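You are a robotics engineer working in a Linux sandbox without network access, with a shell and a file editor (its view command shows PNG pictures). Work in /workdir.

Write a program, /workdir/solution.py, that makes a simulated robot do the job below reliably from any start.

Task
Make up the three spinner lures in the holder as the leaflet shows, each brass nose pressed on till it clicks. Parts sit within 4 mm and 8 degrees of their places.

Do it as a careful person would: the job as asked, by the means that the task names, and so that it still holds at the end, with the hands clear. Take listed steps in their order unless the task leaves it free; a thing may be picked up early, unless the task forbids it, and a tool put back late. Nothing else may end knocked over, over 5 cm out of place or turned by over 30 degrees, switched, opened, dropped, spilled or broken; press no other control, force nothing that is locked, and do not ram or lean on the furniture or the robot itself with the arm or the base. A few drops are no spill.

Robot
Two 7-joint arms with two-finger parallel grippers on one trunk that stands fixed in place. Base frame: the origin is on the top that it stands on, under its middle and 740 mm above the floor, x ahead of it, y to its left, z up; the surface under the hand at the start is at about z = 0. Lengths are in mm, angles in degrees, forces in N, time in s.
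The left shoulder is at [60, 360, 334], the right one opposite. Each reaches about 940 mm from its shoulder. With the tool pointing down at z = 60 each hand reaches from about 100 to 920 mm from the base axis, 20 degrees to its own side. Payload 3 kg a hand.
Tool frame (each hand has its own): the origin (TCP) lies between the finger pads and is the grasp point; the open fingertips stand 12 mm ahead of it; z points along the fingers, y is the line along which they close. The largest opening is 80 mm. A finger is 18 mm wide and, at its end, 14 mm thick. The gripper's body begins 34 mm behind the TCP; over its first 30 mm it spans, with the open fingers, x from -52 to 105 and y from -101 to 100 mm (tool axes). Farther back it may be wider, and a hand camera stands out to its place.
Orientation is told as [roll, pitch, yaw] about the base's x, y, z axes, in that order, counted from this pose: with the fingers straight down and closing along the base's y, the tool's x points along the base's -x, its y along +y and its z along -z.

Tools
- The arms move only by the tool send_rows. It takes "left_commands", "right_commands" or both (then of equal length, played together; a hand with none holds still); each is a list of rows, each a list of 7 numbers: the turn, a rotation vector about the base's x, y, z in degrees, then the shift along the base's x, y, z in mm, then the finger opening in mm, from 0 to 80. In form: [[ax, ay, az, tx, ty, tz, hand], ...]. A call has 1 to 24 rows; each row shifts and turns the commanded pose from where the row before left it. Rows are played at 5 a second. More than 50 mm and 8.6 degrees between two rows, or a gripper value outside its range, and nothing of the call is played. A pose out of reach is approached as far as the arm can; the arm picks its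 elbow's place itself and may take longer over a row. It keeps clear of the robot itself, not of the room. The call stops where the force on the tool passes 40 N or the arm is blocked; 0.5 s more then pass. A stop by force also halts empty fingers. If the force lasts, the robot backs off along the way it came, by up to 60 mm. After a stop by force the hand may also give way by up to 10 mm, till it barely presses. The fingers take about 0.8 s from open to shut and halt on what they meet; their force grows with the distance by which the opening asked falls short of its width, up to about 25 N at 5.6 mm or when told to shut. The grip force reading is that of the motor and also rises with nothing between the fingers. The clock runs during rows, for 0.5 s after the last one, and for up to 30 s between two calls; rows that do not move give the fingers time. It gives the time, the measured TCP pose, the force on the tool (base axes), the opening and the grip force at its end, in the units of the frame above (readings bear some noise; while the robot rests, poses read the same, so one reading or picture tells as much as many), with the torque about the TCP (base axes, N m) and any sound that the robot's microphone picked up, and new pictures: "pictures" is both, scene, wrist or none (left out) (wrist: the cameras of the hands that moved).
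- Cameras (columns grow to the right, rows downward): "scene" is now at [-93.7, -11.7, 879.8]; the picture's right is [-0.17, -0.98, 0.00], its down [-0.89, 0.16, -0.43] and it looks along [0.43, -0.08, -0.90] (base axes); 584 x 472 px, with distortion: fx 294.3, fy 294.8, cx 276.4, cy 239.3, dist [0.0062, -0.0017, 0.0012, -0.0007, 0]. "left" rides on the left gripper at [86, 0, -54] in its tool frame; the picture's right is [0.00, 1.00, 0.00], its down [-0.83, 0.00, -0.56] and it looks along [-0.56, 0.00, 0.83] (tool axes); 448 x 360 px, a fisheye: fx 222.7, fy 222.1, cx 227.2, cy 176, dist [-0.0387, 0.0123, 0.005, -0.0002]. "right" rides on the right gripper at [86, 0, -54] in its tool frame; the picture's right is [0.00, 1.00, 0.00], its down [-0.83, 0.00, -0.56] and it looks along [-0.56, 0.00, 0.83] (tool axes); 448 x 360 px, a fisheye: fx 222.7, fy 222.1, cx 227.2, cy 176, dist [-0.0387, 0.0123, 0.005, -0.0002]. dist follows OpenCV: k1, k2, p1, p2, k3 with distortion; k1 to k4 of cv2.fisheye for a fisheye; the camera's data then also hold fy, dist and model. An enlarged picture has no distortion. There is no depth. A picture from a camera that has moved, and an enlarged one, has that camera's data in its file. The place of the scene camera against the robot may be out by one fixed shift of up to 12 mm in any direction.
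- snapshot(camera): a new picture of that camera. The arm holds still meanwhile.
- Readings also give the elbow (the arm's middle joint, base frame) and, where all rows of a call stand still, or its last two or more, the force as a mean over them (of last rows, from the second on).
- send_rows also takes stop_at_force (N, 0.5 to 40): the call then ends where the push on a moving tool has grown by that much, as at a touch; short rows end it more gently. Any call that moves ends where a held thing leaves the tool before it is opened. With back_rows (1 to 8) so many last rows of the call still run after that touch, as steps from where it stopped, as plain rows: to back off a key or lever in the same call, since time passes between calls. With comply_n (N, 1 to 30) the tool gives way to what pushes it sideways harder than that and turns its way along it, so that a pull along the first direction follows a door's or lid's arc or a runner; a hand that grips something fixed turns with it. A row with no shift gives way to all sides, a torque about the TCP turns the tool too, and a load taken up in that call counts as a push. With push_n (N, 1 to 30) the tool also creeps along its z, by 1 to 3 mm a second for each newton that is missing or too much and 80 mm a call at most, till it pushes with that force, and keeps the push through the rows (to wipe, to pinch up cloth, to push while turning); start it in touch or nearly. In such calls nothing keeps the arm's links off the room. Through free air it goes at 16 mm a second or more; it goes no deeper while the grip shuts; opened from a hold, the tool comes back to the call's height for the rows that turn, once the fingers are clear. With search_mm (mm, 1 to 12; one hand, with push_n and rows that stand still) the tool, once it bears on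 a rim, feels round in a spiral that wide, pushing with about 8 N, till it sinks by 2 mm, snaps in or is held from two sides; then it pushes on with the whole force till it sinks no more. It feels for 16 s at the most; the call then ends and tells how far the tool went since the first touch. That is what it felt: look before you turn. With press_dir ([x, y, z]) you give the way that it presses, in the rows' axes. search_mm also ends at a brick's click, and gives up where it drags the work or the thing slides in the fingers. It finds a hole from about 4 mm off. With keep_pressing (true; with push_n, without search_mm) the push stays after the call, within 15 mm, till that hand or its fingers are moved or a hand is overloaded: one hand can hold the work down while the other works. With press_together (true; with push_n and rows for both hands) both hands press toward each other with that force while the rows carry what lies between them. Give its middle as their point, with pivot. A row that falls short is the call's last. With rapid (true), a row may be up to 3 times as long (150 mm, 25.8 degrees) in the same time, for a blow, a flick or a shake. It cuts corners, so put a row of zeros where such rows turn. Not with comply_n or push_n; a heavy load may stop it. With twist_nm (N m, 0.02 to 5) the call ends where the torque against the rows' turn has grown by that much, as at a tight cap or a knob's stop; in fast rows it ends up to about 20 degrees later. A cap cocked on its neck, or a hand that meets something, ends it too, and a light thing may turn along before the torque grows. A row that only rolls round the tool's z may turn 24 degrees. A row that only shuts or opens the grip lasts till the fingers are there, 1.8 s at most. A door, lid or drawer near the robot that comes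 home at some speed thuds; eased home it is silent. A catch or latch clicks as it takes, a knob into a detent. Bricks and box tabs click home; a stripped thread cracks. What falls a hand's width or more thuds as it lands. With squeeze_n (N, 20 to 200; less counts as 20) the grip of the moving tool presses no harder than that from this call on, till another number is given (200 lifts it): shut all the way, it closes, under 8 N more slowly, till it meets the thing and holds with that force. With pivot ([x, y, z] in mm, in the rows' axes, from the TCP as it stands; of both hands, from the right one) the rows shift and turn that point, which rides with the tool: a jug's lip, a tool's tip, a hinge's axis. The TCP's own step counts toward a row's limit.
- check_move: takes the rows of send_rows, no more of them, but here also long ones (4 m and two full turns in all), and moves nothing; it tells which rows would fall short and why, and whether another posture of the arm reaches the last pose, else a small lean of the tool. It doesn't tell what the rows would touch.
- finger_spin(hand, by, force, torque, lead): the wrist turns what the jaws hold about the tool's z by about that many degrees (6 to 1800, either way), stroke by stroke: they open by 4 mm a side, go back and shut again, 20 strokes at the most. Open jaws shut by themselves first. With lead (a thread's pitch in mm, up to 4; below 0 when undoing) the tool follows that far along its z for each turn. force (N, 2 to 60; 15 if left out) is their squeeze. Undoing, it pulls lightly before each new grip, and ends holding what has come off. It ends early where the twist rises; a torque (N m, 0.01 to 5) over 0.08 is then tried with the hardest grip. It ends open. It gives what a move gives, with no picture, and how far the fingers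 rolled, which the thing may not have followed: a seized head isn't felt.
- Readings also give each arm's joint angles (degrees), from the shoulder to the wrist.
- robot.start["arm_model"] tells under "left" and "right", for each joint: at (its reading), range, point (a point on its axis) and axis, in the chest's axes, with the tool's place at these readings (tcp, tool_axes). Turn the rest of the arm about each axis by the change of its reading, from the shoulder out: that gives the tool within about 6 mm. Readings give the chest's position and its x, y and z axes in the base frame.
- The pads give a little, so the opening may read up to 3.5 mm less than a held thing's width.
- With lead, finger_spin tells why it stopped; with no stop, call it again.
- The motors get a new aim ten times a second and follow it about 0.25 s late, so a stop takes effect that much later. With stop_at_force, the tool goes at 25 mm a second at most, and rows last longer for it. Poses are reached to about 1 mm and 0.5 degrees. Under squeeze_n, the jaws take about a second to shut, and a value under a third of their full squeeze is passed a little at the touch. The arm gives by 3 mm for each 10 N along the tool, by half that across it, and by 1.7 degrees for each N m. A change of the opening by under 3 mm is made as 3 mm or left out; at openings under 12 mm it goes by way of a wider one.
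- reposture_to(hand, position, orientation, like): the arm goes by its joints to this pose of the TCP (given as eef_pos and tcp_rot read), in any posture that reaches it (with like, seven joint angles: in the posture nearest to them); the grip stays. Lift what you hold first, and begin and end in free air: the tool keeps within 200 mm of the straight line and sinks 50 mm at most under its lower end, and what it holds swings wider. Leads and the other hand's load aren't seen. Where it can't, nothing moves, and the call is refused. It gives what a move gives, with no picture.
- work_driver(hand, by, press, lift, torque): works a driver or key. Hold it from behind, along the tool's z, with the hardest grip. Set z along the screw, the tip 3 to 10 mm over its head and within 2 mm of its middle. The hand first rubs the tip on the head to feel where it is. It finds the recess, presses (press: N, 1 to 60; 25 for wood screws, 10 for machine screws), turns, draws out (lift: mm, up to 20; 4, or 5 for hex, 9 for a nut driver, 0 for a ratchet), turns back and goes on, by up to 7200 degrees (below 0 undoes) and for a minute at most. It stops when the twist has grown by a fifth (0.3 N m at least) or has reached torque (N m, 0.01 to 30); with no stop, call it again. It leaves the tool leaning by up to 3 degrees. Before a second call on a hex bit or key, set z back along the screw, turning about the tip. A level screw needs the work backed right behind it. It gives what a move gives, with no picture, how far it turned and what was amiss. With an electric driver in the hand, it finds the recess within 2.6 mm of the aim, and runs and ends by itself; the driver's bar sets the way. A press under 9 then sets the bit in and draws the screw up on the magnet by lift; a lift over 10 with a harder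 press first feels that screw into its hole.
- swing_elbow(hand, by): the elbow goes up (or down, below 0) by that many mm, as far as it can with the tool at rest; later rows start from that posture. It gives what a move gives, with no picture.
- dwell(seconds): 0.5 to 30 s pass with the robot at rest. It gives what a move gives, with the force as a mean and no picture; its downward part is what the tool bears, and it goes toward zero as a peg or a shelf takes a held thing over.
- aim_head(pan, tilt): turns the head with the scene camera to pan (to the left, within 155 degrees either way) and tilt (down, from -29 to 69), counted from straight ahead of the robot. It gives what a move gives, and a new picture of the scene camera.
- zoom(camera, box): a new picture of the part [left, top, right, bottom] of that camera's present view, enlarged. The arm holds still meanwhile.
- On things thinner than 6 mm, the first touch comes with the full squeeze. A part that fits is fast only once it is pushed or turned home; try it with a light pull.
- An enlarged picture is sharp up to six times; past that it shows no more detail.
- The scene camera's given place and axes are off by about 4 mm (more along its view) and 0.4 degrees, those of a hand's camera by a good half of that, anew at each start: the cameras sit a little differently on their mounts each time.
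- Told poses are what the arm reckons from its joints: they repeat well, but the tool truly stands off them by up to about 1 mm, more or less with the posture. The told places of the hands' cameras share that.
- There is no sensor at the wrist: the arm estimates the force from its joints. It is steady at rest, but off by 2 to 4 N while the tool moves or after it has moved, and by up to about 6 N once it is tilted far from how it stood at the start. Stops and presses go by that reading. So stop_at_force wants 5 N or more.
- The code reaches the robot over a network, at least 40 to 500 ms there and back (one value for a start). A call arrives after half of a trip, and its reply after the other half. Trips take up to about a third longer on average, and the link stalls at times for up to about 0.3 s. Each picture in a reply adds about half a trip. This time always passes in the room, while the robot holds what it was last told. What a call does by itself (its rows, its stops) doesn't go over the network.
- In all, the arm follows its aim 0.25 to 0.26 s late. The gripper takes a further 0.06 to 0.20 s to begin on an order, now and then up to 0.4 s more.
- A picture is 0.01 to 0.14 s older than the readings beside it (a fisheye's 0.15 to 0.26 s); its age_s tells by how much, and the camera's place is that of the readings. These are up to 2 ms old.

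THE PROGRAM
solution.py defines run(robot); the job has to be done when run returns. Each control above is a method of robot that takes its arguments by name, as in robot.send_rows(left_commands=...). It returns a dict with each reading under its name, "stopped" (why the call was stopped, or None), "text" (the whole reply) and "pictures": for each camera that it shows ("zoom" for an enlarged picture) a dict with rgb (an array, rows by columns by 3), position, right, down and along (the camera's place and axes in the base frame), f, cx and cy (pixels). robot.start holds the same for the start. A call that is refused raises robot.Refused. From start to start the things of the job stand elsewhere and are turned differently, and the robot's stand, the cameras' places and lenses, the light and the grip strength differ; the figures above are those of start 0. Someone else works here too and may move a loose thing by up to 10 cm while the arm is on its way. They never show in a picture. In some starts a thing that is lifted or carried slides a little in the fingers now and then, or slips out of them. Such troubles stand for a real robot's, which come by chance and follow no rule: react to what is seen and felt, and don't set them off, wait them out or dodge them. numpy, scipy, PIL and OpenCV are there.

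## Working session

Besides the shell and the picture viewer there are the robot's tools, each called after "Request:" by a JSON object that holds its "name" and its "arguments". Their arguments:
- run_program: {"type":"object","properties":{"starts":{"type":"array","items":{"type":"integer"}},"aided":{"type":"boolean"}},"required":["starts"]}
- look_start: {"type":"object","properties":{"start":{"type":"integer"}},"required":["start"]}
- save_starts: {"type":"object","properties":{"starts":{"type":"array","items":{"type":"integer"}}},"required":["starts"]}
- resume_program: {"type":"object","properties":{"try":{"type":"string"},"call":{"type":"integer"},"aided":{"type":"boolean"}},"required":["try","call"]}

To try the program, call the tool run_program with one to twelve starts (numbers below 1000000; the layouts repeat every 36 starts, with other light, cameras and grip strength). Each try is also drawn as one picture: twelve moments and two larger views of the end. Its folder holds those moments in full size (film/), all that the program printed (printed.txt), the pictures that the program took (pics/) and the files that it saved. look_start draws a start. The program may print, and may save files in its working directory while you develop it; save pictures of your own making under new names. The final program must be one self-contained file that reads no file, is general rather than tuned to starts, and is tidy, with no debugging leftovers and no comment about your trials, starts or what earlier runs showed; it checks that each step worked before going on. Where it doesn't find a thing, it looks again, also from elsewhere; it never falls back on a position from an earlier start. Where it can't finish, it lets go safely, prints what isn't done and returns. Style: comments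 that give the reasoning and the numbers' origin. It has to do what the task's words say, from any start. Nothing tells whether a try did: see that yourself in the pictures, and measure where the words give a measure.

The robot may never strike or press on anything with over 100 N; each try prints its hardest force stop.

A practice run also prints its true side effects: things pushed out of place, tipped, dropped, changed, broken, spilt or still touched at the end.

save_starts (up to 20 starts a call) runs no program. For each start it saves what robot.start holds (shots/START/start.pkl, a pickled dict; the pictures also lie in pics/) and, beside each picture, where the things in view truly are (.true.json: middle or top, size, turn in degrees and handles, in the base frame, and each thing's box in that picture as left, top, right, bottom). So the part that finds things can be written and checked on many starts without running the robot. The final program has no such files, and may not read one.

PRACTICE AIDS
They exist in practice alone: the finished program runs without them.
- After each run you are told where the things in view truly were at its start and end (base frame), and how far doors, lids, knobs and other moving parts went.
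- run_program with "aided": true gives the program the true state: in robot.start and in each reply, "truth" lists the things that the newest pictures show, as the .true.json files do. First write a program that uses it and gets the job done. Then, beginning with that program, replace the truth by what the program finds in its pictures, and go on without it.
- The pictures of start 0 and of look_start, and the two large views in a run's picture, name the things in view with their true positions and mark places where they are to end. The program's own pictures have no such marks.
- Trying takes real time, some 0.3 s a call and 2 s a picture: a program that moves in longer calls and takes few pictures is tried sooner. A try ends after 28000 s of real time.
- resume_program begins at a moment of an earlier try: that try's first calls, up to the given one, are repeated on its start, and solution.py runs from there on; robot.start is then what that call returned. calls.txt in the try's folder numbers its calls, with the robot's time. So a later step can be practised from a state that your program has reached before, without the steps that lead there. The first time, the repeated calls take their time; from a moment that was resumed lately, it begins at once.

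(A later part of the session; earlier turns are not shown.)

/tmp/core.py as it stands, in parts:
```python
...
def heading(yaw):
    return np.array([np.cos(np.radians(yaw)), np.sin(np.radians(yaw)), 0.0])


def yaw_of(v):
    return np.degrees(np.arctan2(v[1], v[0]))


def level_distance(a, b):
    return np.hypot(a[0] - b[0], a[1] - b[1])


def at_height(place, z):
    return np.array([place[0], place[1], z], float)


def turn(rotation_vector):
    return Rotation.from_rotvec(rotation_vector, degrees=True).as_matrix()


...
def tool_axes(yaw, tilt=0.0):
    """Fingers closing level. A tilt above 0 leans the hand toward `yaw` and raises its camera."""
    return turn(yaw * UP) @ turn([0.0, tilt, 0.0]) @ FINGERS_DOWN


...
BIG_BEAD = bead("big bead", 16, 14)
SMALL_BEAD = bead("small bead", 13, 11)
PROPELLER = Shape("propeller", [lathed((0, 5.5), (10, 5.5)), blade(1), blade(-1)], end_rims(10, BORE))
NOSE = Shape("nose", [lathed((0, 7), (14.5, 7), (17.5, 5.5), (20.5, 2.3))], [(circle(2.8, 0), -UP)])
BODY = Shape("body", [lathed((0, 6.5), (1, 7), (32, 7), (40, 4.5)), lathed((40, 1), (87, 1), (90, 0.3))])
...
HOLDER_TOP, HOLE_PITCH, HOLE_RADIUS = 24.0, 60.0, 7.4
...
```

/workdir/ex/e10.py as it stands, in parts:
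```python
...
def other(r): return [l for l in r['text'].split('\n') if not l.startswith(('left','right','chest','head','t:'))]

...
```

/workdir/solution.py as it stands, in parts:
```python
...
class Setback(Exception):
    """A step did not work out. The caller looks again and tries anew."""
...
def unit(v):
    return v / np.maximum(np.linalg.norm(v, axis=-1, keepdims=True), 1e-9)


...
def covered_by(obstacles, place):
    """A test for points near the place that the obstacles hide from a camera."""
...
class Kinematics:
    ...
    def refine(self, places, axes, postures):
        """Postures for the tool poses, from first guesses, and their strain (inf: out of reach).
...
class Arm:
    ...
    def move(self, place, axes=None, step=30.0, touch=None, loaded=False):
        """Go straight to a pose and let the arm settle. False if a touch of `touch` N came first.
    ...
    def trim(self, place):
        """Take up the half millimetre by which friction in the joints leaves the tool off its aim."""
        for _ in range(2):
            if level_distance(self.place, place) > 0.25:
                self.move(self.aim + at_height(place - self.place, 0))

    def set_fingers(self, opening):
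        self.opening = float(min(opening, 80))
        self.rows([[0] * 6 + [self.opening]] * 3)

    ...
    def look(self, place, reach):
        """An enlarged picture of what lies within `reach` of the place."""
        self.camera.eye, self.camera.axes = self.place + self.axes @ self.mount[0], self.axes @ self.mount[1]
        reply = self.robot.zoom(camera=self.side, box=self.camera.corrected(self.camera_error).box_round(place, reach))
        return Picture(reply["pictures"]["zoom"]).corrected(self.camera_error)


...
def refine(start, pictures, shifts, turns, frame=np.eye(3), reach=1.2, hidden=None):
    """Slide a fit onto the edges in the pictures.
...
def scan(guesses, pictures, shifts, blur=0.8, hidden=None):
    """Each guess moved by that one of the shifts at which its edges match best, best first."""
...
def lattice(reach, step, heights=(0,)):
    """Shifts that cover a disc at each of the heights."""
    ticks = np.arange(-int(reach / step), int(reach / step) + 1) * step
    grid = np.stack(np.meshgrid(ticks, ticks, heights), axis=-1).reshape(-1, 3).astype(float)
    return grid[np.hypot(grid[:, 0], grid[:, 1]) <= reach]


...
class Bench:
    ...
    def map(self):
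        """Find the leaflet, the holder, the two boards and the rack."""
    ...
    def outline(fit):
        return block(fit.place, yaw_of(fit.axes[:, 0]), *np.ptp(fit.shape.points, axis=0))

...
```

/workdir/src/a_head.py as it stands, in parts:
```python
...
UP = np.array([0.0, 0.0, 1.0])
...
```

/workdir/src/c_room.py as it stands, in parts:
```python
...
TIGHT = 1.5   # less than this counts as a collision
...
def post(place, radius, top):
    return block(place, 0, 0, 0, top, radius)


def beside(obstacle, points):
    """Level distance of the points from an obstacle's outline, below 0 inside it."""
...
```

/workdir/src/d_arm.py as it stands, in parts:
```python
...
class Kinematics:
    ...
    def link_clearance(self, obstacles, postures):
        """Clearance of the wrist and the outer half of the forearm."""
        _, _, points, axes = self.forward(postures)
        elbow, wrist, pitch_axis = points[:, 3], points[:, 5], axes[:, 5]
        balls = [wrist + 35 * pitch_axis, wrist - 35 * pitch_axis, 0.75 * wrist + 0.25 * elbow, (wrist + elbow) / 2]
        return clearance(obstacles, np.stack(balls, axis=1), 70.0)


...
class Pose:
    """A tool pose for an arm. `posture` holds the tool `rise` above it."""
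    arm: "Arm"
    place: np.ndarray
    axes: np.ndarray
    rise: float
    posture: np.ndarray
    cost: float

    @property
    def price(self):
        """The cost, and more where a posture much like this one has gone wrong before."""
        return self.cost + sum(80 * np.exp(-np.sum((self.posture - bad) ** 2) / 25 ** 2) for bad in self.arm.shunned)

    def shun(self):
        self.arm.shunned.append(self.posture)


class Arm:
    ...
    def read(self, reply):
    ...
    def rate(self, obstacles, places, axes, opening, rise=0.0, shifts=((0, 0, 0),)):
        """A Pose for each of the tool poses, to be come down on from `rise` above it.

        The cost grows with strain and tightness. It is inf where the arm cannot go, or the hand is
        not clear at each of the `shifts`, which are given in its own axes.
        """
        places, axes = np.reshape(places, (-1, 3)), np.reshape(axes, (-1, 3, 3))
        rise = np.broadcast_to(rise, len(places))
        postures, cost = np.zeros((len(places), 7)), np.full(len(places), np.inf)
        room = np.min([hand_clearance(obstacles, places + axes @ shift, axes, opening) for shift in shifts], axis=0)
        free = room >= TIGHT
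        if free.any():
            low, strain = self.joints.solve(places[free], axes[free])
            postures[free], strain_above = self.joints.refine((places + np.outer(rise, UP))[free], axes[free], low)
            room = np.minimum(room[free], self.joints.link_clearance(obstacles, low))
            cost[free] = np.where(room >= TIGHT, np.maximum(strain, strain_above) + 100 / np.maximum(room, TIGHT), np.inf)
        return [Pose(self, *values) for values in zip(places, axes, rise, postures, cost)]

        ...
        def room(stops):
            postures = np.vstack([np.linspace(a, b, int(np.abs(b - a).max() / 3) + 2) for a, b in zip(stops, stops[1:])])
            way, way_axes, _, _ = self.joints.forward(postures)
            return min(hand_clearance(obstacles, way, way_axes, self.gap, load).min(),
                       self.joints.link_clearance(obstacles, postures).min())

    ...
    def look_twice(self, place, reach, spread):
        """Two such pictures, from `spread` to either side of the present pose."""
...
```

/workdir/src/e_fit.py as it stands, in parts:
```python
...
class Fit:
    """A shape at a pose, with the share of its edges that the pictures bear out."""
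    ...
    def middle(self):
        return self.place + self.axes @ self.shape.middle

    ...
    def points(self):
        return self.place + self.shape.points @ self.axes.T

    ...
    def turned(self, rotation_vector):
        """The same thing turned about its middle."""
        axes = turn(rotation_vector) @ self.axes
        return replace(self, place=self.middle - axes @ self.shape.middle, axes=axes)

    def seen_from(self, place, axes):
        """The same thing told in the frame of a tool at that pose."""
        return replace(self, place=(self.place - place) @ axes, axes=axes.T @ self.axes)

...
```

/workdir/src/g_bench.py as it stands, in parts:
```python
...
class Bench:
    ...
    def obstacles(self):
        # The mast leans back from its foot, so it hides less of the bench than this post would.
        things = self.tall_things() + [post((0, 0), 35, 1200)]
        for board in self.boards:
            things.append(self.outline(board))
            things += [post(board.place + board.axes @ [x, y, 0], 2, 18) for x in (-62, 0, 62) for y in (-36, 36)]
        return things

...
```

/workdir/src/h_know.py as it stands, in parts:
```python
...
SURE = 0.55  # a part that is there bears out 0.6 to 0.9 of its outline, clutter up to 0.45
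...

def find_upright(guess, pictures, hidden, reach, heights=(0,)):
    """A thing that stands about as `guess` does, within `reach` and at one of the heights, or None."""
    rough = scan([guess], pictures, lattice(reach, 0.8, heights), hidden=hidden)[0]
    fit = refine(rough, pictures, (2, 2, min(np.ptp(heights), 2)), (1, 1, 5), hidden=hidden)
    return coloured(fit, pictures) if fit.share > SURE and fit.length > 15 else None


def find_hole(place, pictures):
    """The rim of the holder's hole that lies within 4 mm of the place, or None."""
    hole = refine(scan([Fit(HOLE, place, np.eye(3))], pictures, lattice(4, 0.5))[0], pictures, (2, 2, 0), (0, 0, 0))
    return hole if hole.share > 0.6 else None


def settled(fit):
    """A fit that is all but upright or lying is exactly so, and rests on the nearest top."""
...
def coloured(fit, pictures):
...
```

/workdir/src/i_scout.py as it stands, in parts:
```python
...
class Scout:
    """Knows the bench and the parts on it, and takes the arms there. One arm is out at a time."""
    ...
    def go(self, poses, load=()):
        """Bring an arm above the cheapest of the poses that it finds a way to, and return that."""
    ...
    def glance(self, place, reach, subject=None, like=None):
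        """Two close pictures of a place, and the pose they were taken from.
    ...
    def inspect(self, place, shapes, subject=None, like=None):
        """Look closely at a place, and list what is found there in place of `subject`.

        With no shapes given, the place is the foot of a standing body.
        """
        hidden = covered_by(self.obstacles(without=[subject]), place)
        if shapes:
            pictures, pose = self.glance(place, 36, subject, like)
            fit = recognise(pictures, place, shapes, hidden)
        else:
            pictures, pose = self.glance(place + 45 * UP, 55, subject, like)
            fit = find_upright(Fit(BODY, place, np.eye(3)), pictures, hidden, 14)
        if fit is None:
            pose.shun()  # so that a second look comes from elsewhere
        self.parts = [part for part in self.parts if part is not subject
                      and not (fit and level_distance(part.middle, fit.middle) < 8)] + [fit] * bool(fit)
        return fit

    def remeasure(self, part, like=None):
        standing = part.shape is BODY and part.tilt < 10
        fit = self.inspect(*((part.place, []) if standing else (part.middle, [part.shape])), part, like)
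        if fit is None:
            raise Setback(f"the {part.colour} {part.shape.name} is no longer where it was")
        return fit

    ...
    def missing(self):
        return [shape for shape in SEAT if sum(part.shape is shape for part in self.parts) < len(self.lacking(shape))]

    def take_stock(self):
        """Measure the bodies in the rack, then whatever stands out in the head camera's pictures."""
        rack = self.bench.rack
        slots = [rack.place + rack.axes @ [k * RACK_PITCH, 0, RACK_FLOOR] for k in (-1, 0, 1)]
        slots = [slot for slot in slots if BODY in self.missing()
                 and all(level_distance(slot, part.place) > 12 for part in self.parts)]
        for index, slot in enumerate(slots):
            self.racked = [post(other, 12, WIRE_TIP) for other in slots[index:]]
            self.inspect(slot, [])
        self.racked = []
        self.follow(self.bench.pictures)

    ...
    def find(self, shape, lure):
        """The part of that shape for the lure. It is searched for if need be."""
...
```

```bash
cd /workdir; cat > src/j_plan.py <<'E'
# ---------------------------------------------------------------------------------------------
# Planning grips
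# ---------------------------------------------------------------------------------------------

YAWS = np.arange(0, 360, 15.0)
LIFT = 40.0   # a grip is come down on from this high: enough to draw a body from the rack
HOVER = 12.0  # a part's height over the wire or the hole while both are measured


@dataclass(eq=False)
class Grip:
    pose: Pose
    tilt: float
    opening: float
    width: float  # of the part between the pads
    held: Fit     # the part in the tool frame

    @property
    def load(self):
        return [np.c_[self.held.points, np.full(len(self.held.points), 2.0)]]


def finger_reach(tilt):
    """Height of the TCP at which the fingers' lowest corner is 1.5 above the ground."""
    return 1.5 + 12 * np.cos(np.radians(tilt)) + 9 * abs(np.sin(np.radians(tilt)))


def holds(part):
    """Ways to take a part, the usual one first: (point between the pads, yaws of the hand, width)."""
    def closing(direction):
        return yaw_of(direction) + np.array([90.0, -90.0])

    shape, bore = part.shape, part.axes[:, 2]
    if shape is PROPELLER:
        # By the hub's sides, the blades' tips or the hub's ends, whichever lie about level.
        return [(part.middle, closing(part.axes[:, k]), width) for k, width in ((1, 10.8), (0, 42.6), (2, 10))
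                if abs(part.axes[2, k]) < 0.6]
    # A lying nose is taken near its shoulder, so that its foot stands out beyond the fingers.
    height, width = {BODY: (68, 2.1), NOSE: (7 if part.tilt < 1 else 11.5, 12.7), BIG_BEAD: (7, 15.6), SMALL_BEAD: (5.5, 12.8)}[shape]
    ways = [(part.place + height * bore, YAWS if part.tilt < 1 else closing(np.cross(UP, bore)), width)]
    if shape is not BODY and abs(bore[2]) < 0.45:
        length = shape.points[:, 2].max()
        ways.append((part.place + length / 2 * bore, closing(bore), length))
    return ways


def grips(arm, part, obstacles, rough):
    """The arm's grips on a part, best first: for threading it or, if `rough`, for shifting it."""
    ground, found = max(part.points[:, 2].min(), 0), []
    tilts = (-30, -24, -12, 0, 12, 24, 36, 45, 50) if rough else (-24, -12, 0, 12, 24)
    # Each entry: play beside the part, shift along the pads, rise, and what that costs.
    variants = [(6, 0, 0, 0), (3, 0, 0, 10), (3, 4, 0, 18), (3, -4, 0, 18)]
    variants += [(2.5, shift, 3.8, 40) for shift in (0, 5, -5)] if rough else []
    for rank, (point, yaws, width) in enumerate(holds(part) if rough else holds(part)[:part.tilt < 1]):
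        untried = list(itertools.product(yaws, tilts))
        for play, shift, rise, extra in variants:
            places, opening = [], max(width + 2 * play, 13)
            for yaw, tilt in untried:
                z = max(point[2], ground + finger_reach(tilt))
                # The pads' lowest corner is to stay under a part that lies low.
                back = max(12 * np.sin(np.radians(tilt)) - 9 * np.cos(np.radians(tilt)), 0) * (z > point[2])
                places.append(at_height(point, z + rise) + (back + shift) * heading(yaw))
            poses = arm.rate(obstacles, places, [tool_axes(*angles) for angles in untried], opening, LIFT)
            for pose, (_, tilt) in zip(poses, untried):
                if np.isfinite(pose.cost):
                    pose.cost += extra + 0.3 * abs(tilt) + 15 * rank
                    found.append(Grip(pose, tilt, opening, width, part.seen_from(pose.place, pose.axes)))
            untried = [angles for angles, pose in zip(untried, poses) if pose.room < 4]
    return sorted(found, key=lambda grip: grip.pose.price)


def distinct(grips):
    """Of grips that hold the part alike, only the first."""
    first = {}
    for grip in grips:
        held = grip.held
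        spin = np.abs(held.axes[1, :2]) * (held.shape in (PROPELLER, NOSE))
        first.setdefault((grip.opening, *np.round(np.r_[held.place / 20, held.axes[:, 2], spin], 1)), grip)
    return list(first.values())


def rated(candidates, obstacles):
    """(price, grip, pose) for those of the (grip, place, axes, rise, extra cost) that can be done."""
    plans = []
    for opening in {candidate[0].opening for candidate in candidates}:
        chosen, places, axes, rises, extras = zip(*(c for c in candidates if c[0].opening == opening))
        for grip, pose, extra in zip(chosen, chosen[0].pose.arm.rate(obstacles, places, axes, opening, rises), extras):
            pose.cost += extra
            if np.isfinite(pose.cost):
                plans.append((grip.pose.price + pose.price, grip, pose))
    return plans


def threadings(grips, lure, holder, obstacles):
    """Plans for letting go of the part on the lure."""
    candidates = []
    for grip in distinct(grips):
        held, seat = grip.held, SEAT[grip.held.shape]
        entry = HOLDER_TOP if held.shape is BODY else WIRE_TIP
        # The leaflet draws blades and eyes in line with the holder.
        for yaw in yaw_of(holder.axes[:, 0]) + np.array([0, 180]) if held.shape in (PROPELLER, NOSE) else YAWS:
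            axes = turn(yaw * UP) @ held.axes.T
            seated = at_height(lure.hole, seat) - axes @ held.place
            # Beads and propellers slide down by themselves. The palm is 34 behind the TCP and has
            # to stay above the wire's tip.
            least = max(WIRE_TIP - 28 - seated[2], 1)
            for drop in [0] if held.shape in (BODY, NOSE) else [least, least + 10]:
                candidates.append((grip, seated + drop * UP, axes, entry + HOVER - seat - drop, drop))
    return rated(candidates, obstacles)


def set_downs(grip):
    """Tilts at which the part can be put down: (tilt, the TCP's place from the spot at yaw 0, cost)."""
    held = grip.held
    bore = held.axes[:, 2] * (1 if held.shape in (NOSE, BODY) else -np.sign(held.axes[2, 2]))
    upright = np.degrees(np.arctan2(bore[0], -bore[2]))
    # A part let go on a slant rights itself: a body up to 16 degrees, the others up to 33. Where
    # it cannot be stood up, it is put down as it was, to be taken better from there.
    limit = 4 if held.shape is BODY else 22
    costs = {grip.tilt: 90}
    for span in ((-50, 50), (-30, 45), (-24, 24), (-12, 12)) if abs(bore[1]) < 0.6 else ():
        tilt = np.clip(upright, *span)
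        if abs(tilt - upright) <= limit:
            costs[tilt] = 1.2 * abs(tilt - upright)
    options = []
    for tilt, cost in costs.items():
        carried = held.carried(np.zeros(3), tool_axes(0, tilt))
        resting = 0.3 - carried.points[:, 2].min()
        drop = max(finger_reach(tilt) - resting, 0)
        if tilt >= -30 or held.shape is BODY:  # or else the camera would meet the bench first
            options.append((tilt, at_height(-carried.middle, resting + drop), cost + 3 * drop))
    return options


def settings(grips, spot, obstacles):
    """Plans for putting the part down on a spot."""
    ranked = sorted(((grip.pose.price + option[2], grip, option) for grip in distinct(grips) for option in set_downs(grip)),
                    key=lambda entry: entry[0])
    return rated([(grip, spot + turn(yaw * UP) @ offset, tool_axes(yaw, tilt), LIFT, cost)
                  for _, grip, (tilt, offset, cost) in ranked[:8] for yaw in YAWS], obstacles)


def best(plans):
    return min(plans, key=lambda plan: plan[0], default=(np.inf, None, None))


E
python - <<'E'
p='/workdir/src/d_arm.py'; s=open(p).read()
s=s.replace('''    posture: np.ndarray
    cost: float
''','''    posture: np.ndarray
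    room: float  # the hand's clearance
    cost: float
''')
s=s.replace('''            room = np.minimum(room[free], self.joints.link_clearance(obstacles, low))
            cost[free] = np.where(room >= TIGHT, np.maximum(strain, strain_above) + 100 / np.maximum(room, TIGHT), np.inf)
        return [Pose(self, *values) for values in zip(places, axes, rise, postures, cost)]''','''            least = np.minimum(room[free], self.joints.link_clearance(obstacles, low))
            cost[free] = np.where(least >= TIGHT, np.maximum(strain, strain_above) + 100 / np.maximum(least, TIGHT), np.inf)
        return [Pose(self, *values) for values in zip(places, axes, rise, postures, room, cost)]''')
open(p,'w').write(s)
E
cat > src/k_job.py <<'E'
# ---------------------------------------------------------------------------------------------
# The job
# ---------------------------------------------------------------------------------------------

ATTEMPTS = 8  # for each part; shifting it counts as one

# Where to feel for the way in: a bore or a hole takes what is within 1 to 1.3 mm of its middle.
PECKS = [np.zeros(2)] + [radius * np.array([np.cos(angle), np.sin(angle)]) for radius, angles in
                         ((1.6, (0, 180, 60, 240, 120, 300)), (3.2, (0, 180)), (2.8, range(30, 360, 60)), (4.8, (0, 180)))
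                         for angle in np.radians(angles)]


class Job:
    def __init__(self, robot):
        self.scout = Scout(robot)
        self.bench = self.scout.bench
        self.grip = None  # while a part is held

    @property
    def arm(self):
        return self.scout.active

    def obstacles_later(self, arm, part):
        """What will stand round a part once the bodies are in the holder."""
        bodies = [other for other in self.scout.parts if other.shape is BODY]
        top = WIRE_TIP if part.shape is not NOSE else SEAT[NOSE] + 27
        return self.scout.obstacles(arm, [part, *bodies]) + [post(lure.hole, 8, top) for lure in self.scout.lures]

    def plan_threading(self, part, lure, arms, instead=None):
        """The best way to take the part as it stands and bring it to the lure."""
        plans = []
        for arm in arms:
            found = grips(arm, part, self.scout.obstacles(arm, [part, instead]), rough=False)
            plans += threadings(found, lure, self.bench.holder, self.scout.obstacles(arm, [part, instead, *lure.parts.values()]))
        return best(plans)

    def spots(self, arm, part):
        """Clear places to put a part on, the best first: roomy, and well within both arms' reach."""
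        bench, far = self.bench, self.scout.arms[0]
        spots = bench.spot(*np.meshgrid(np.arange(-60, 320, 20.0), np.arange(60, 720, 20.0))).reshape(-1, 3)
        cost = 0.02 * level_distance(spots.T, part.middle)
        for obstacle in self.obstacles_later(arm, part) + self.scout.obstacles(arm, [part]):
            wanted = 130 if obstacle[-1] > 45 else 70
            cost = np.maximum(cost, 100 * (1 - beside(obstacle, spots) / wanted))
        for base in (arm.base, far.base):
            cost += 0.3 * np.maximum(np.abs(level_distance(spots.T, base) - 540) - 140, 0)
        chosen = []
        for spot in spots[np.argsort(cost)]:
            if len(chosen) < 6 and all(level_distance(spot, other) > 45 for other in chosen):
                chosen.append(spot)
        return chosen

    def plan_setting(self, found, part):
        """The best way to put the part, in one of these grips, where it can be threaded from."""
        arm, fallback = found[0].pose.arm, best([])
        for spot in self.spots(arm, part):
            plans = settings(found, spot, self.scout.obstacles(arm, [part]))
            if plans:
                stood = Fit(part.shape, spot, np.eye(3))
                onward = grips(self.scout.arms[0], stood, self.obstacles_later(self.scout.arms[0], part), rough=False)
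                if onward and onward[0].pose.cost < 35:
                    return plans
                fallback = fallback if np.isfinite(fallback[0]) else plans
        return fallback
E
```

```text
(no output)
```

```bash
cd /workdir; cat > src/k_job.py <<'E'
# ---------------------------------------------------------------------------------------------
# The job
# ---------------------------------------------------------------------------------------------

ATTEMPTS = 10  # for each part; shifting it counts as one

# Where to feel for the way in. A bore or a hole takes what is within 1 to 1.3 mm of its middle;
# pictures are least sure along the line of sight, which is the first coordinate here.
PECKS = [radius * heading(yaw) for radius, yaws in ((0, [0]), (1.6, (0, 180, 60, 240, 120, 300)), (3.2, (0, 180)),
                                                    (2.8, range(30, 360, 60)), (4.8, (0, 180))) for yaw in yaws]


class Job:
    def __init__(self, robot):
        self.scout = Scout(robot)
        self.bench = self.scout.bench
        self.grip = None  # while a part is held

    @property
    def arm(self):
        return self.scout.active

    # Choosing

    def obstacles_later(self, arm, part):
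        """What will stand round a part once the bodies are in the holder."""
        bodies = [other for other in self.scout.parts if other.shape is BODY]
        top = SEAT[NOSE] + 27 if part.shape is NOSE else WIRE_TIP
        return self.scout.obstacles(arm, [part, *bodies]) + [post(lure.hole, 8, top) for lure in self.scout.lures]

    def shifting_grip(self, part, arms, later=False):
        """The price and the best grip for putting a part somewhere else."""
        found = [grip for arm in arms for grip in
                 grips(arm, part, self.obstacles_later(arm, part) if later else self.scout.obstacles(arm, [part]), rough=True)]
        return best((grip.pose.price + cost, grip, None) for grip in distinct(found) for _, _, cost in set_downs(grip))[:2]

    def choose(self, part, lure, arms, reluctance):
        """A grip on the part or None, and whether the part can go straight to the lure in it."""
        price, grip, _ = best(plan for arm in arms for plan in threadings(
            grips(arm, part, self.scout.obstacles(arm, [part]), rough=False),
            lure, self.bench.holder, self.scout.obstacles(arm, lure.parts.values())))
        if price > reluctance:
            shifting_price, shifting_grip = self.shifting_grip(part, arms)
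            if shifting_price + reluctance < price:
                return shifting_grip, False
        return grip, True

    def spots(self, part):
        """Clear places to put a part on, the best first: roomy, and well within both arms' reach."""
        spots = self.bench.spot(*np.meshgrid(np.arange(-60, 320, 20.0), np.arange(60, 720, 20.0))).reshape(-1, 3)
        room = np.min([beside(obstacle, spots) / (130 if obstacle[-1] > 45 else 70)
                       for obstacle in self.obstacles_later(self.arm, part) + self.scout.obstacles(self.arm)], axis=0)
        cost = 100 * np.maximum(1 - room, 0) + 0.02 * level_distance(spots.T, self.arm.place)
        for arm in (self.arm, self.scout.arms[0]):
            cost += 0.3 * np.maximum(np.abs(level_distance(spots.T, arm.base) - 540) - 140, 0)
        chosen = []
        for index in np.argsort(cost):
            if len(chosen) < 8 and room[index] > 0.2 and all(level_distance(spots[index], spot) > 45 for spot in chosen):
                chosen.append(spots[index])
        return chosen

    # Handling

    def check_hold(self):
        if abs(self.arm.gap - self.grip.width) > min(2.5, 0.7 * self.grip.width):
            name = self.grip.held.shape.name
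            if self.arm.gap > 0.6:
                raise Setback(f"the {name} has turned in the fingers")
            self.grip = None
            raise Setback(f"the {name} is not in the fingers")

    def pick(self, part, grip):
        arm, pose = grip.pose.arm, grip.pose
        self.scout.go([pose])
        arm.set_fingers(grip.opening)
        down = (arm.move(pose.place + 8 * UP, pose.axes, step=5, touch=8) and arm.move(pose.place, step=2, touch=7))
        if down:
            arm.trim(pose.place)
            arm.set_fingers(0)
        if not down or abs(arm.gap - grip.width) > min(2.5, 0.7 * grip.width):
            pose.shun()
            message = f"the fingers closed to {arm.gap} mm" if down else "the hand met something"
            arm.set_fingers(grip.opening)
            raise Setback(f"{message} in taking the {part.shape.name}")
        # Closing centres the part between the pads.
        held = part.seen_from(arm.place, arm.axes)
        self.grip = replace(grip, held=replace(held, place=held.place + [0, grip.held.middle[1] - held.middle[1], 0]))
        self.scout.parts.remove(part)
        arm.move(pose.place + LIFT * UP, step=10)
        self.check_hold()

    def let_go(self, z):
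        """Open the fingers and rise to z. Returns where the part was left."""
        arm, grip, self.grip = self.arm, self.grip, None
        part = grip.held.carried(arm.place, arm.axes)
        arm.set_fingers(grip.opening)
        arm.move(at_height(arm.aim, z), step=10)
        return part

    def put_down(self):
        """Stand the held part where it can be threaded from, or else put it back."""
        scout, arm, grip, far = self.scout, self.arm, self.grip, self.scout.arms[0]
        poses = [replace(grip.pose, cost=1000)]
        for spot in self.spots(grip.held):
            plans = settings(grip, spot, scout.obstacles(arm))
            if plans:
                onward = grips(far, Fit(grip.held.shape, spot, np.eye(3)), self.obstacles_later(far, grip.held), rough=False)
                onward = onward[0].pose.cost if onward else 200
                poses += [replace(pose, cost=pose.cost + onward) for _, _, pose in plans]
                if min(pose.price for pose in poses) < 90:
                    break
        pose = scout.go(poses, grip.load)
        if arm.gap < 0.6:
            self.check_hold()
        if arm.move(pose.place + 12 * UP, pose.axes, step=5, touch=8):
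            arm.move(pose.place, step=1.5, touch=5.5)
        part = self.let_go(pose.place[2] + LIFT)
        scout.parts.append(part)
        scout.remeasure(part)

    def look_in_hand(self):
        """Measure how the part sits in the fingers now."""
        arm, held = self.arm, self.grip.held
        expected = held.carried(arm.place, arm.axes)
        pictures = [arm.look(expected.middle + 10 * UP * (held.shape is BODY), 45 if held.shape is BODY else 28)]

        def hidden(points, _):
            local = (points - arm.place) @ arm.axes
            return (np.abs(local[:, 1]) > arm.gap / 2 - 0.5) & (local[:, 2] < 14)

        # One view tells little along its line of sight; a part is likelier to have slid down than aside.
        frame = np.c_[np.cross(arm.axes[:, 1], UP), arm.axes[:, 1], UP]
        shifts = np.array(list(itertools.product([0], (-1, -0.5, 0, 0.5, 1), np.arange(-12, 6, 0.5)))) @ frame.T
        guesses = [expected.turned(angle * frame[:, 1]) for angle in (0, -10, 10, -20, 20)]
        fits = [refine(guess, pictures, (0.4, 1.5, 3), (1, 5, 3), frame, hidden=hidden)
                for guess in (scan([guess], pictures, shifts, 0.5, hidden)[0] for guess in guesses)]
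        fit = max(fits, key=lambda fit: fit.share + 0.08 * (fit is fits[0]))
        if fit.share > SURE:
            self.grip.held = fit.seen_from(arm.place, arm.axes)
        return self.grip.held.carried(arm.place, arm.axes)

    def find_entry(self, lure):
        """Measure the tip of the lure's wire or, while it has none, the middle of its hole."""
        if not lure.parts:
            hole = find_hole(lure.hole, self.arm.look_twice(lure.hole, 30, 20))
            return hole and hole.place
        body = lure.parts[BODY]
        bare = max([HOLDER_TOP + 10] + [fit.points[:, 2].max() + 1 for fit in lure.parts.values() if fit is not body])
        pictures = self.arm.look_twice(at_height(body.place, (bare + WIRE_TIP) / 2), (WIRE_TIP - bare) / 2 + 15, 20)
        body = find_upright(replace(body, place=at_height(body.place, SEAT[BODY])), pictures, lambda points, _: points[:, 2] < bare, 5)
        return body and body.place + 90 * body.axes[:, 2]

    def thread(self, lure):
        """Bring the held part onto the lure's wire, or a body into its hole, and let go."""
        scout, arm, grip = self.scout, self.arm, self.grip
        shape = grip.held.shape
        plans = threadings([grip], lure, self.bench.holder, scout.obstacles(arm, lure.parts.values()))
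        pose = scout.go([pose for _, _, pose in plans], grip.load)
        hover = pose.place + pose.rise * UP
        release = grip.held.carried(pose.place, pose.axes).place[2]
        self.check_hold()
        entry = self.find_entry(lure)
        arm.move(hover, pose.axes)
        self.check_hold()
        part = self.look_in_hand()
        if entry is None or part.tilt > 12:
            pose.shun()
            raise Setback("the way in is not to be seen" if entry is None else f"the {shape.name} has turned in the fingers")
        axes = turn(part.tilt * unit(np.cross(part.axes[:, 2], UP))) @ pose.axes if part.tilt > 3 else pose.axes
        mouth, sight = axes @ grip.held.place, turn((yaw_of(axes[:, 1]) - 90) * UP)
        arm.heard.clear()
        for peck in PECKS:
            above = entry + sight @ peck + 3.5 * UP - mouth
            arm.move(above, axes, step=5)
            arm.trim(above)
            self.check_hold()
            if arm.move(arm.aim - 10 * UP, step=1, touch=5.5):
                break
            arm.move(at_height(arm.aim, above[2]), step=5)
        else:
            pose.shun()
            raise Setback(f"the {shape.name} does not go on")
        arm.move(at_height(arm.aim, release - mouth[2]), step=1 if shape is NOSE else 2, touch=7)
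        if shape is NOSE:
            self.press(lure)
        self.check_seat(lure, self.let_go(hover[2]), close=True)

    def press(self, lure):
        """Push down on the nose, a millimetre at a time, until it clicks.

        The arm gives by 0.3 mm for each newton, so ten steps come to about 30 N. The nose itself
        has 1.2 mm to go: more means that it slides in the fingers.
        """
        arm, start = self.arm, self.arm.place[2]
        for _ in range(10):
            if any("snap" in sound or "click" in sound for sound in arm.heard) or start - arm.place[2] > 3:
                break
            arm.move(arm.aim - UP, loaded=True)
        lure.clicked = any("snap" in sound or "click" in sound for sound in arm.heard)
        arm.move(at_height(arm.aim, arm.place[2]), loaded=True)

    def press_with_fingertips(self, lure):
        """Press on the eye of a nose that the grip alone did not get home."""
        nose = lure.parts[NOSE]
        axes = [tool_axes(yaw) for yaw in YAWS]
        place = nose.place + (27 + 12) * UP
        pose = self.scout.go([pose for arm in self.scout.arms for pose in
                              arm.rate(self.scout.obstacles(arm, lure.parts.values()), [place] * len(axes), axes, 0, 15)])
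        arm = pose.arm
        arm.set_fingers(0)
        arm.trim(place + 15 * UP)
        arm.heard.clear()
        if not arm.move(arm.aim - 20 * UP, step=1, touch=5.5):
            self.press(lure)
        arm.move(place + 20 * UP, step=10)
        arm.set_fingers(20)
        self.check_seat(lure, nose, close=False)

    def check_seat(self, lure, part, close):
        """See that the part sits on the lure: from where the hand is, if `close`, then from elsewhere."""
        shape = part.shape
        guess = Fit(shape, at_height(lure.parts[BODY].place if lure.parts else lure.hole, SEAT[shape]), turn(yaw_of(part.axes[:, 0]) * UP))
        hidden = covered_by([self.bench.outline(self.bench.holder)], guess.place)
        middle, reach = (guess.place + 50 * UP, 50) if shape is BODY else (guess.middle, 32)
        lure.parts[shape] = guess
        try:
            for here in (True, False)[not close:]:
                pictures = self.arm.look_twice(middle, reach, 20) if here else self.scout.glance(middle, reach, guess)[0]
                turns = range(0, 180, 10) if shape is PROPELLER else [0]
                fit = find_upright([guess.turned(yaw * UP) for yaw in turns], pictures, hidden, 4, range(-4, 14))
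                if fit:
                    break
        finally:
            del lure.parts[shape]
        if not fit:
            raise Setback(f"the {shape.name} is not on the {MARKS[lure.mark]} lure")
        lure.parts[shape] = fit
        if abs(fit.place[2] - SEAT[shape]) > 3.5:
            lure.trouble = f"its {shape.name} sits {fit.place[2] - SEAT[shape]:+.0f} mm off its height"

    def recover(self):
        """After a setback: get the hand clear, and put down what it still holds."""
        arm = self.arm
        try:
            if arm and arm.place[2] < 135:
                arm.move(arm.place + LIFT * UP, arm.axes, step=10)
            if self.grip and arm.gap < 0.6:
                self.grip = None
            if self.grip:
                self.put_down()
        except Setback as setback:
            print(setback)

    # The steps

    def shift(self, part, grip):
        part = self.scout.remeasure(part, grip.pose)
        _, grip = self.shifting_grip(part, [grip.pose.arm])
        if grip is None:
            raise Setback(f"no room to take the {part.shape.name}")
        self.pick(part, grip)
        self.put_down()

    def clear_holder(self):
        """Move away the parts that the wires would make hard to get at."""
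        for part in list(self.scout.parts):
            if part.shape is not BODY and beside(self.bench.outline(self.bench.holder), part.middle) < 60:
                later, _ = self.shifting_grip(part, self.scout.arms, later=True)
                now, grip = self.shifting_grip(part, self.scout.arms) if later > 45 else (np.inf, None)
                if now + 20 < later:
                    print(f"moving the {part.colour} {part.shape.name} away from the holder")
                    self.shift(part, grip)

    def make_room(self, part):
        for other in sorted(self.scout.parts, key=lambda other: level_distance(other.middle, part.middle)):
            if other is not part and level_distance(other.middle, part.middle) < 110:
                _, grip = self.shifting_grip(other, self.scout.arms)
                if grip:
                    return self.shift(other, grip)
        raise Setback(f"no room to take the {part.colour} {part.shape.name}")

    def advance(self, shape, lure, attempt):
        """Do the next thing toward getting such a part onto the lure."""
        scout = self.scout
        if shape in lure.parts:
            return self.press_with_fingertips(lure)
        if shape is BODY and attempt < 3:
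            self.clear_holder()
        if attempt and shape in scout.missing():
            # A part that slipped out over the wire may have found its own way.
            try:
                return self.check_seat(lure, Fit(shape, lure.hole, self.bench.holder.axes), close=False)
            except Setback:
                pass
        part, reluctance = scout.find(shape, lure), 70 + 25 * attempt
        grip, _ = self.choose(part, lure, scout.arms, reluctance)
        if grip is None:
            return self.make_room(part)
        part = scout.remeasure(part, grip.pose)
        if part.colour != PALETTE[shape][lure.mark] and scout.find(shape, lure) is not part:
            return
        grip, direct = self.choose(part, lure, [grip.pose.arm], reluctance)
        if grip:
            self.pick(part, grip)
            self.thread(lure) if direct else self.put_down()

    def attempt(self, action, *arguments):
        """Run a step. Returns what went wrong, if anything."""
        try:
            if self.grip:
                self.put_down()
            action(*arguments)
        except Setback as setback:
            print(setback)
            self.recover()
            return str(setback)

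    def do(self):
        scout = self.scout
        for step in (scout.set_up, scout.take_stock, scout.correct_head):
            if all(self.attempt(step) for _ in range(3)) and not scout.lures:
                return
        for (shape, _, colours), lure in itertools.product(LEAFLET, scout.lures):
            trouble = None
            for attempt in range(ATTEMPTS + 1):
                if lure.trouble or shape in lure.parts and (lure.clicked or shape is not NOSE):
                    break
                if attempt == ATTEMPTS:
                    lure.trouble = trouble or f"its {shape.name} could not be fitted"
                    break
                trouble = self.attempt(self.advance, shape, lure, attempt) or trouble
            if not lure.trouble:
                print(f"{MARKS[lure.mark]} lure: {colours[lure.mark]} {shape.name} in place")


def run(robot):
    job = Job(robot)
    job.do()
    job.attempt(job.scout.park)
    for lure in job.scout.lures:
        print(f"The {MARKS[lure.mark]} lure is " + (f"not done: {lure.trouble}." if lure.trouble else "done."))
    if not job.scout.lures:
        print("No lure is done: the holder could not be measured.")
E
python - <<'E'
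p='/workdir/src/j_plan.py'; s=open(p).read()
a=s.index('def settings(grips'); b=s.index('def best(')
s=s[:a]+'''def settings(grip, spot, obstacles):
    """Plans for putting the part down on a spot."""
    return rated([(grip, spot + turn(yaw * UP) @ offset, tool_axes(yaw, tilt), LIFT, cost)
                  for tilt, offset, cost in set_downs(grip) for yaw in YAWS], obstacles)


'''+s[b:]
open(p,'w').write(s)
p='/workdir/src/h_know.py'; s=open(p).read()
a=s.index('def find_upright'); b=s.index('def find_hole')
s=s[:a]+'''def find_upright(guesses, pictures, hidden, reach, heights=(0,)):
    """A thing that stands about as a guess does, within `reach` and at one of the heights, or None."""
    rough = scan(guesses, pictures, lattice(reach, 0.8, heights), hidden=hidden)[0]
    fit = refine(rough, pictures, (2, 2, min(np.ptp(heights), 2)), (1, 1, 5), hidden=hidden)
    return coloured(fit, pictures) if fit.share > SURE and fit.length > 15 else None


'''+s[b:]
open(p,'w').write(s)
p='/workdir/src/i_scout.py'; s=open(p).read()
s=s.replace("find_upright(Fit(BODY, place, np.eye(3)), pictures, hidden, 14)","find_upright([Fit(BODY, place, np.eye(3))], pictures, hidden, 14)")
s=s.replace("            fit = find_upright([Fit(BODY, place, np.eye(3))], pictures, hidden, 14)\n","            fit = find_upright([Fit(BODY, place, np.eye(3))], pictures, hidden, 14)\n            fit = fit and settled(fit)\n")
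s=s.replace("self.racked = [post(other, 12, WIRE_TIP) for other in slots[index:]]\n            self.inspect(slot, [])",
"self.racked = [post(other, 12, WIRE_TIP) for other in slots[index + 1:]]\n            self.parts.append(Fit(BODY, slot, np.eye(3)))\n            self.inspect(slot, [], self.parts[-1])")
open(p,'w').write(s)
p='/workdir/src/k_job.py'; s=open(p).read()
s=s.replace("find_upright(replace(body, place=at_height(body.place, SEAT[BODY])), pictures,","find_upright([replace(body, place=at_height(body.place, SEAT[BODY]))], pictures,")
open(p,'w').write(s)
E
cat > dev/hook.py <<'E'


# ======================= development hooks (not part of the final program) =======================
import pickle, time, builtins, traceback
np.set_printoptions(precision=2, suppress=True, linewidth=200)
LOG = open('log.txt', 'w'); STATE = dict(n=0, t=0, truth={}, img=0); SAVE = []
def log(*a): LOG.write('[%d %.0fs] ' % (STATE['n'], STATE['t']) + ' '.join(map(str, a)) + '\n'); LOG.flush()
def print(*a):
    log('PRINT', *a)
    if 'in place' not in str(a[0]) and 'moving the' not in str(a[0]): builtins.print(*a)
def enc(p): return dict(png=cv2.imencode('.png', p.rgb)[1], eye=p.eye, axes=p.axes, focal=p.focal, centre=p.centre)
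class Spy:
    def __init__(s, robot): s.r = robot; s.start = robot.start; s.Refused = robot.Refused
    def __getattr__(s, k):
        def f(**kw):
            r = getattr(s.r, k)(**kw); STATE['n'] += 1; STATE['t'] = r.get('t', STATE['t'])
            if r.get('truth') is not None and r.get('pictures'): STATE['truth'] = r['truth']
            if r.get('stopped'): log('   stopped:', r['stopped'][:90], [(sd, r[sd + '_eef_pos'], r[sd + '_contact_force']) for sd in ('left', 'right') if sd + '_commands' in kw or kw.get('hand') == sd])
            if r.get('heard'): log('   heard:', r['heard'])
            return r
        return f
def near_truth(fit):
    T = [t for t in STATE['truth'] or [] if fit.shape.name.split()[-1] in t['name'] and 'board' not in t['name']]
    c = fit.place + fit.axes[:, 2] * fit.shape.points[:, 2].max() / 2
    if not T: return None
    t = min(T, key=lambda t: np.linalg.norm(t['centre'] - c)); return t['name'], c - t['centre'], t['tilt']
def desc(fit):
    if fit is None: return 'None'
    return '%s %s share %.2f at %s tilt %.1f yaw %.0f | %s' % (fit.colour if fit.mismatch else '', fit.shape.name, fit.share, fit.place, fit.tilt, yaw_of(fit.axes[:, 0]), near_truth(fit))
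def pdesc(p): return '%s cost %.0f room %.1f yaw %.0f tilt %.0f at %s q %s' % (p.arm.side, p.cost, p.room, yaw_of(p.axes[:, 1]) - 90, np.degrees(np.arctan2(p.axes[2, 0], -p.axes[2, 2])), p.place, np.round(p.posture))
RECENT = []
def keep(kind, fit, count, **more):
    SAVE.append(dict(kind=kind, n=STATE['n'], pics=[enc(p) for p in RECENT[-count:]], truth=STATE['truth'],
                     fit=fit and (fit.shape.name, fit.place, fit.axes, fit.share), **more))
def wrap(owner, name, before=None, after=None):
    old = getattr(owner, name) if owner else globals()[name]
    def f(*a, **k):
        t = time.process_time()
        if before: before(*a, **k)
        r = old(*a, **k)
        if after: after(r, time.process_time() - t, *a, **k)
        return r
    setattr(owner, name, f) if owner else globals().__setitem__(name, f)
wrap(Arm, 'look', after=lambda r, t, *a, **k: RECENT.append(r))
wrap(Scout, 'calibrate', after=lambda r, t, s, arm: log('calibrated', arm.side, len(r), arm.camera_error, s.bench.holder.place, '%.0fs' % t))
wrap(Scout, 'correct_head', after=lambda r, t, s: log('head', s.bench.camera_error, len(s.sightings), 'rack', s.bench.rack.place, 'boards', [b.place for b in s.bench.boards]))
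wrap(Scout, 'read_marks', after=lambda r, t, s, p: log('lures', [(l.mark, l.hole) for l in s.lures]))
wrap(Scout, 'survey', before=lambda s: log('SURVEY')); wrap(Scout, 'sweep', before=lambda s: log('SWEEP'))
wrap(Scout, 'inspect', after=lambda r, t, s, place, *a, **k: (log(' inspect', s.active.side, 'nw', np.round([place @ s.bench.inward, place @ s.bench.along]), desc(r), '%.0fs' % t), keep('inspect', r, 2, place=place)))
wrap(Job, 'choose', after=lambda r, t, *a: log(' choose', r[1], r[0] and (r[0].opening, pdesc(r[0].pose)), '%.0fs' % t))
wrap(Job, 'pick', before=lambda s, part, g: log(' pick', part.shape.name, g.opening, pdesc(g.pose)), after=lambda r, t, s, *a: log('  gap', s.arm.gap, 'held', s.grip.held.place))
_held = {}
wrap(Job, 'look_in_hand', before=lambda s: _held.update(h=s.grip.held),
     after=lambda r, t, s: (log('  in hand', desc(r), 'moved', s.grip.held.middle - _held['h'].middle, 'gap', s.arm.gap, 'fitted' if s.grip.held is not _held['h'] else 'NOFIT'),
                            keep('hand', r, 1, held=(_held['h'].place, _held['h'].axes), tool=(s.arm.place, s.arm.axes), gap=s.arm.gap)))
wrap(Job, 'find_entry', after=lambda r, t, s, lure: (log('  entry', None if r is None else r - lure.hole, s.arm.side, np.round(s.arm.posture), 'tilt %.0f' % np.degrees(np.arctan2(s.arm.axes[2, 0], -s.arm.axes[2, 2]))), keep('entry', None, 2, entry=r, hole=lure.hole, stack=len(lure.parts))))
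wrap(None, 'find_upright', after=lambda r, t, g, *a, **k: (log('   upright', desc(r)), keep('upright', r, 2, guess=(g[0].shape.name, g[0].place, g[0].axes))) if len(a) > 3 else log('   up share', r and round(r.share, 2)))
wrap(Job, 'let_go', before=lambda s, z: log('  let go at', s.arm.place, 'F', s.arm.force, 'gap', s.arm.gap, 'tilt %.0f' % np.degrees(np.arctan2(s.arm.axes[2, 0], -s.arm.axes[2, 2])), 'part', s.grip.held.carried(s.arm.place, s.arm.axes).place, 'tilt %.0f' % s.grip.held.carried(s.arm.place, s.arm.axes).tilt))
wrap(Job, 'press', after=lambda r, t, s, lure: log('  pressed', lure.clicked, s.arm.place))
_run = run
def run(robot):
    try: _run(Spy(robot))
    except Exception: log(traceback.format_exc()); raise
    finally: pickle.dump(SAVE, open('save.pkl', 'wb')); log('cpu %.0f' % time.process_time())
E
cat > mk.sh <<'E'
#!/bin/sh
cd /workdir; cat src/*.py "$@" > solution.py; python -m pyflakes solution.py 2>/dev/null; python -c "import ast;ast.parse(open('/workdir/solution.py').read())"
E
chmod +x mk.sh; ./mk.sh dev/hook.py; wc solution.py
```

```text
 1858 11760 98535 solution.py
```

Request:
{"name": "run_program", "arguments": {"starts": [144], "aided": true}}

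```text
start 144: the program crashed; ended at 330 s after 168 calls; force stops 0; side effects: sp prop1 is still touched; picture: runs/019_start144/film.png
truly, at the start (base frame, mm): yellow lure body middle [454.0, -154.0, 49.0], turned -44.0 degrees; big red bead middle [602.0, -190.0, 7.0], turned 43.0 degrees; gold propeller middle [315.0, 41.0, 5.0], turned 32.0 degrees; small black bead middle [359.0, -1.0, 6.0], turned 41.0 degrees; green lure body middle [380.0, -81.0, 49.0], turned -44.0 degrees; silver propeller middle [441.0, -252.0, 5.0], turned -116.0 degrees; small white bead middle [477.0, -222.0, 6.0], turned 151.0 degrees; blue lure body middle [417.0, -118.0, 49.0], turned -44.0 degrees; big pink bead middle [202.0, -143.0, 7.0], turned -101.0 degrees; gold propeller middle [361.0, -307.0, 5.0], turned 105.0 degrees; brass nose middle [569.0, -155.0, 7.0], turned 32.0 degrees; brass nose middle [147.0, -130.0, 7.0], turned -33.0 degrees; brass nose middle [695.0, -427.0, 7.0], turned 179.0 degrees; leaflet middle [640.0, -13.0, 133.0], turned -45.0 degrees; bead board middle [548.0, -350.0, 9.0], turned -45.0 degrees; lure body rack middle [417.0, -118.0, 9.0], turned -44.0 degrees
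truly, at the end (base frame, mm): yellow lure body middle [454.0, -154.0, 49.0], turned -44.0 degrees; big red bead middle [602.0, -190.0, 7.0], turned 43.0 degrees; gold propeller middle [315.0, 41.0, 5.0], turned 32.0 degrees; green lure body middle [380.0, -81.0, 49.0], turned -44.0 degrees; silver propeller middle [441.0, -251.0, 44.0], turned -116.0 degrees; small white bead middle [477.0, -222.0, 6.0], turned 151.0 degrees; blue lure body middle [417.0, -118.0, 49.0], turned -44.0 degrees; big pink bead middle [202.0, -143.0, 7.0], turned -101.0 degrees; gold propeller middle [361.0, -307.0, 5.0], turned 105.0 degrees; brass nose middle [569.0, -155.0, 7.0], turned 32.0 degrees; brass nose middle [147.0, -130.0, 7.0], turned -33.0 degrees; brass nose middle [695.0, -427.0, 7.0], turned 179.0 degrees; lure body rack middle [417.0, -118.0, 9.0], turned -44.0 degrees; bead board middle [548.0, -350.0, 9.0], turned -45.0 degrees; leaflet middle [640.0, -13.0, 133.0], turned -45.0 degrees; bead board middle [216.0, -18.0, 9.0], turned -45.0 degrees
Traceback (most recent call last):
  File "solution.py", line 1856, in run
    try: _run(Spy(robot))
         ~~~~^^^^^^^^^^^^
  File "solution.py", line 1789, in run
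    job.do()
    ~~~~~~^^
  File "solution.py", line 1782, in do
    trouble = self.attempt(self.advance, shape, lure, attempt) or trouble
              ~~~~~~~~~~~~^^^^^^^^^^^^^^^^^^^^^^^^^^^^^^^^^^^^
  File "solution.py", line 1763, in attempt
    action(*arguments)
    ~~~~~~^^^^^^^^^^^^
  File "solution.py", line 1739, in advance
    self.clear_holder()
    ~~~~~~~~~~~~~~~~~^^
  File "solution.py", line 1723, in clear_holder
    self.shift(part, grip)
    ~~~~~~~~~~^^^^^^^^^^^^
  File "solution.py", line 1713, in shift
    self.put_down()
    ~~~~~~~~~~~~~^^
  File "solution.py", line 1558, in put_down
    onward = grips(far, Fit(grip.held.shape, spot, np.eye(3)), self.obstacles_later(far, grip.held), rough=False)
  File "solution.py", line 1361, in grips
    for rank, (point, yaws, width) in enumerate(holds(part) if rough else holds(part)[:part.tilt < 1]):
                                                                          ~~~~~~~~~~~^^^^^^^^^^^^^^^^
TypeError: slice indices must be integers or None or have an __index__ method
```

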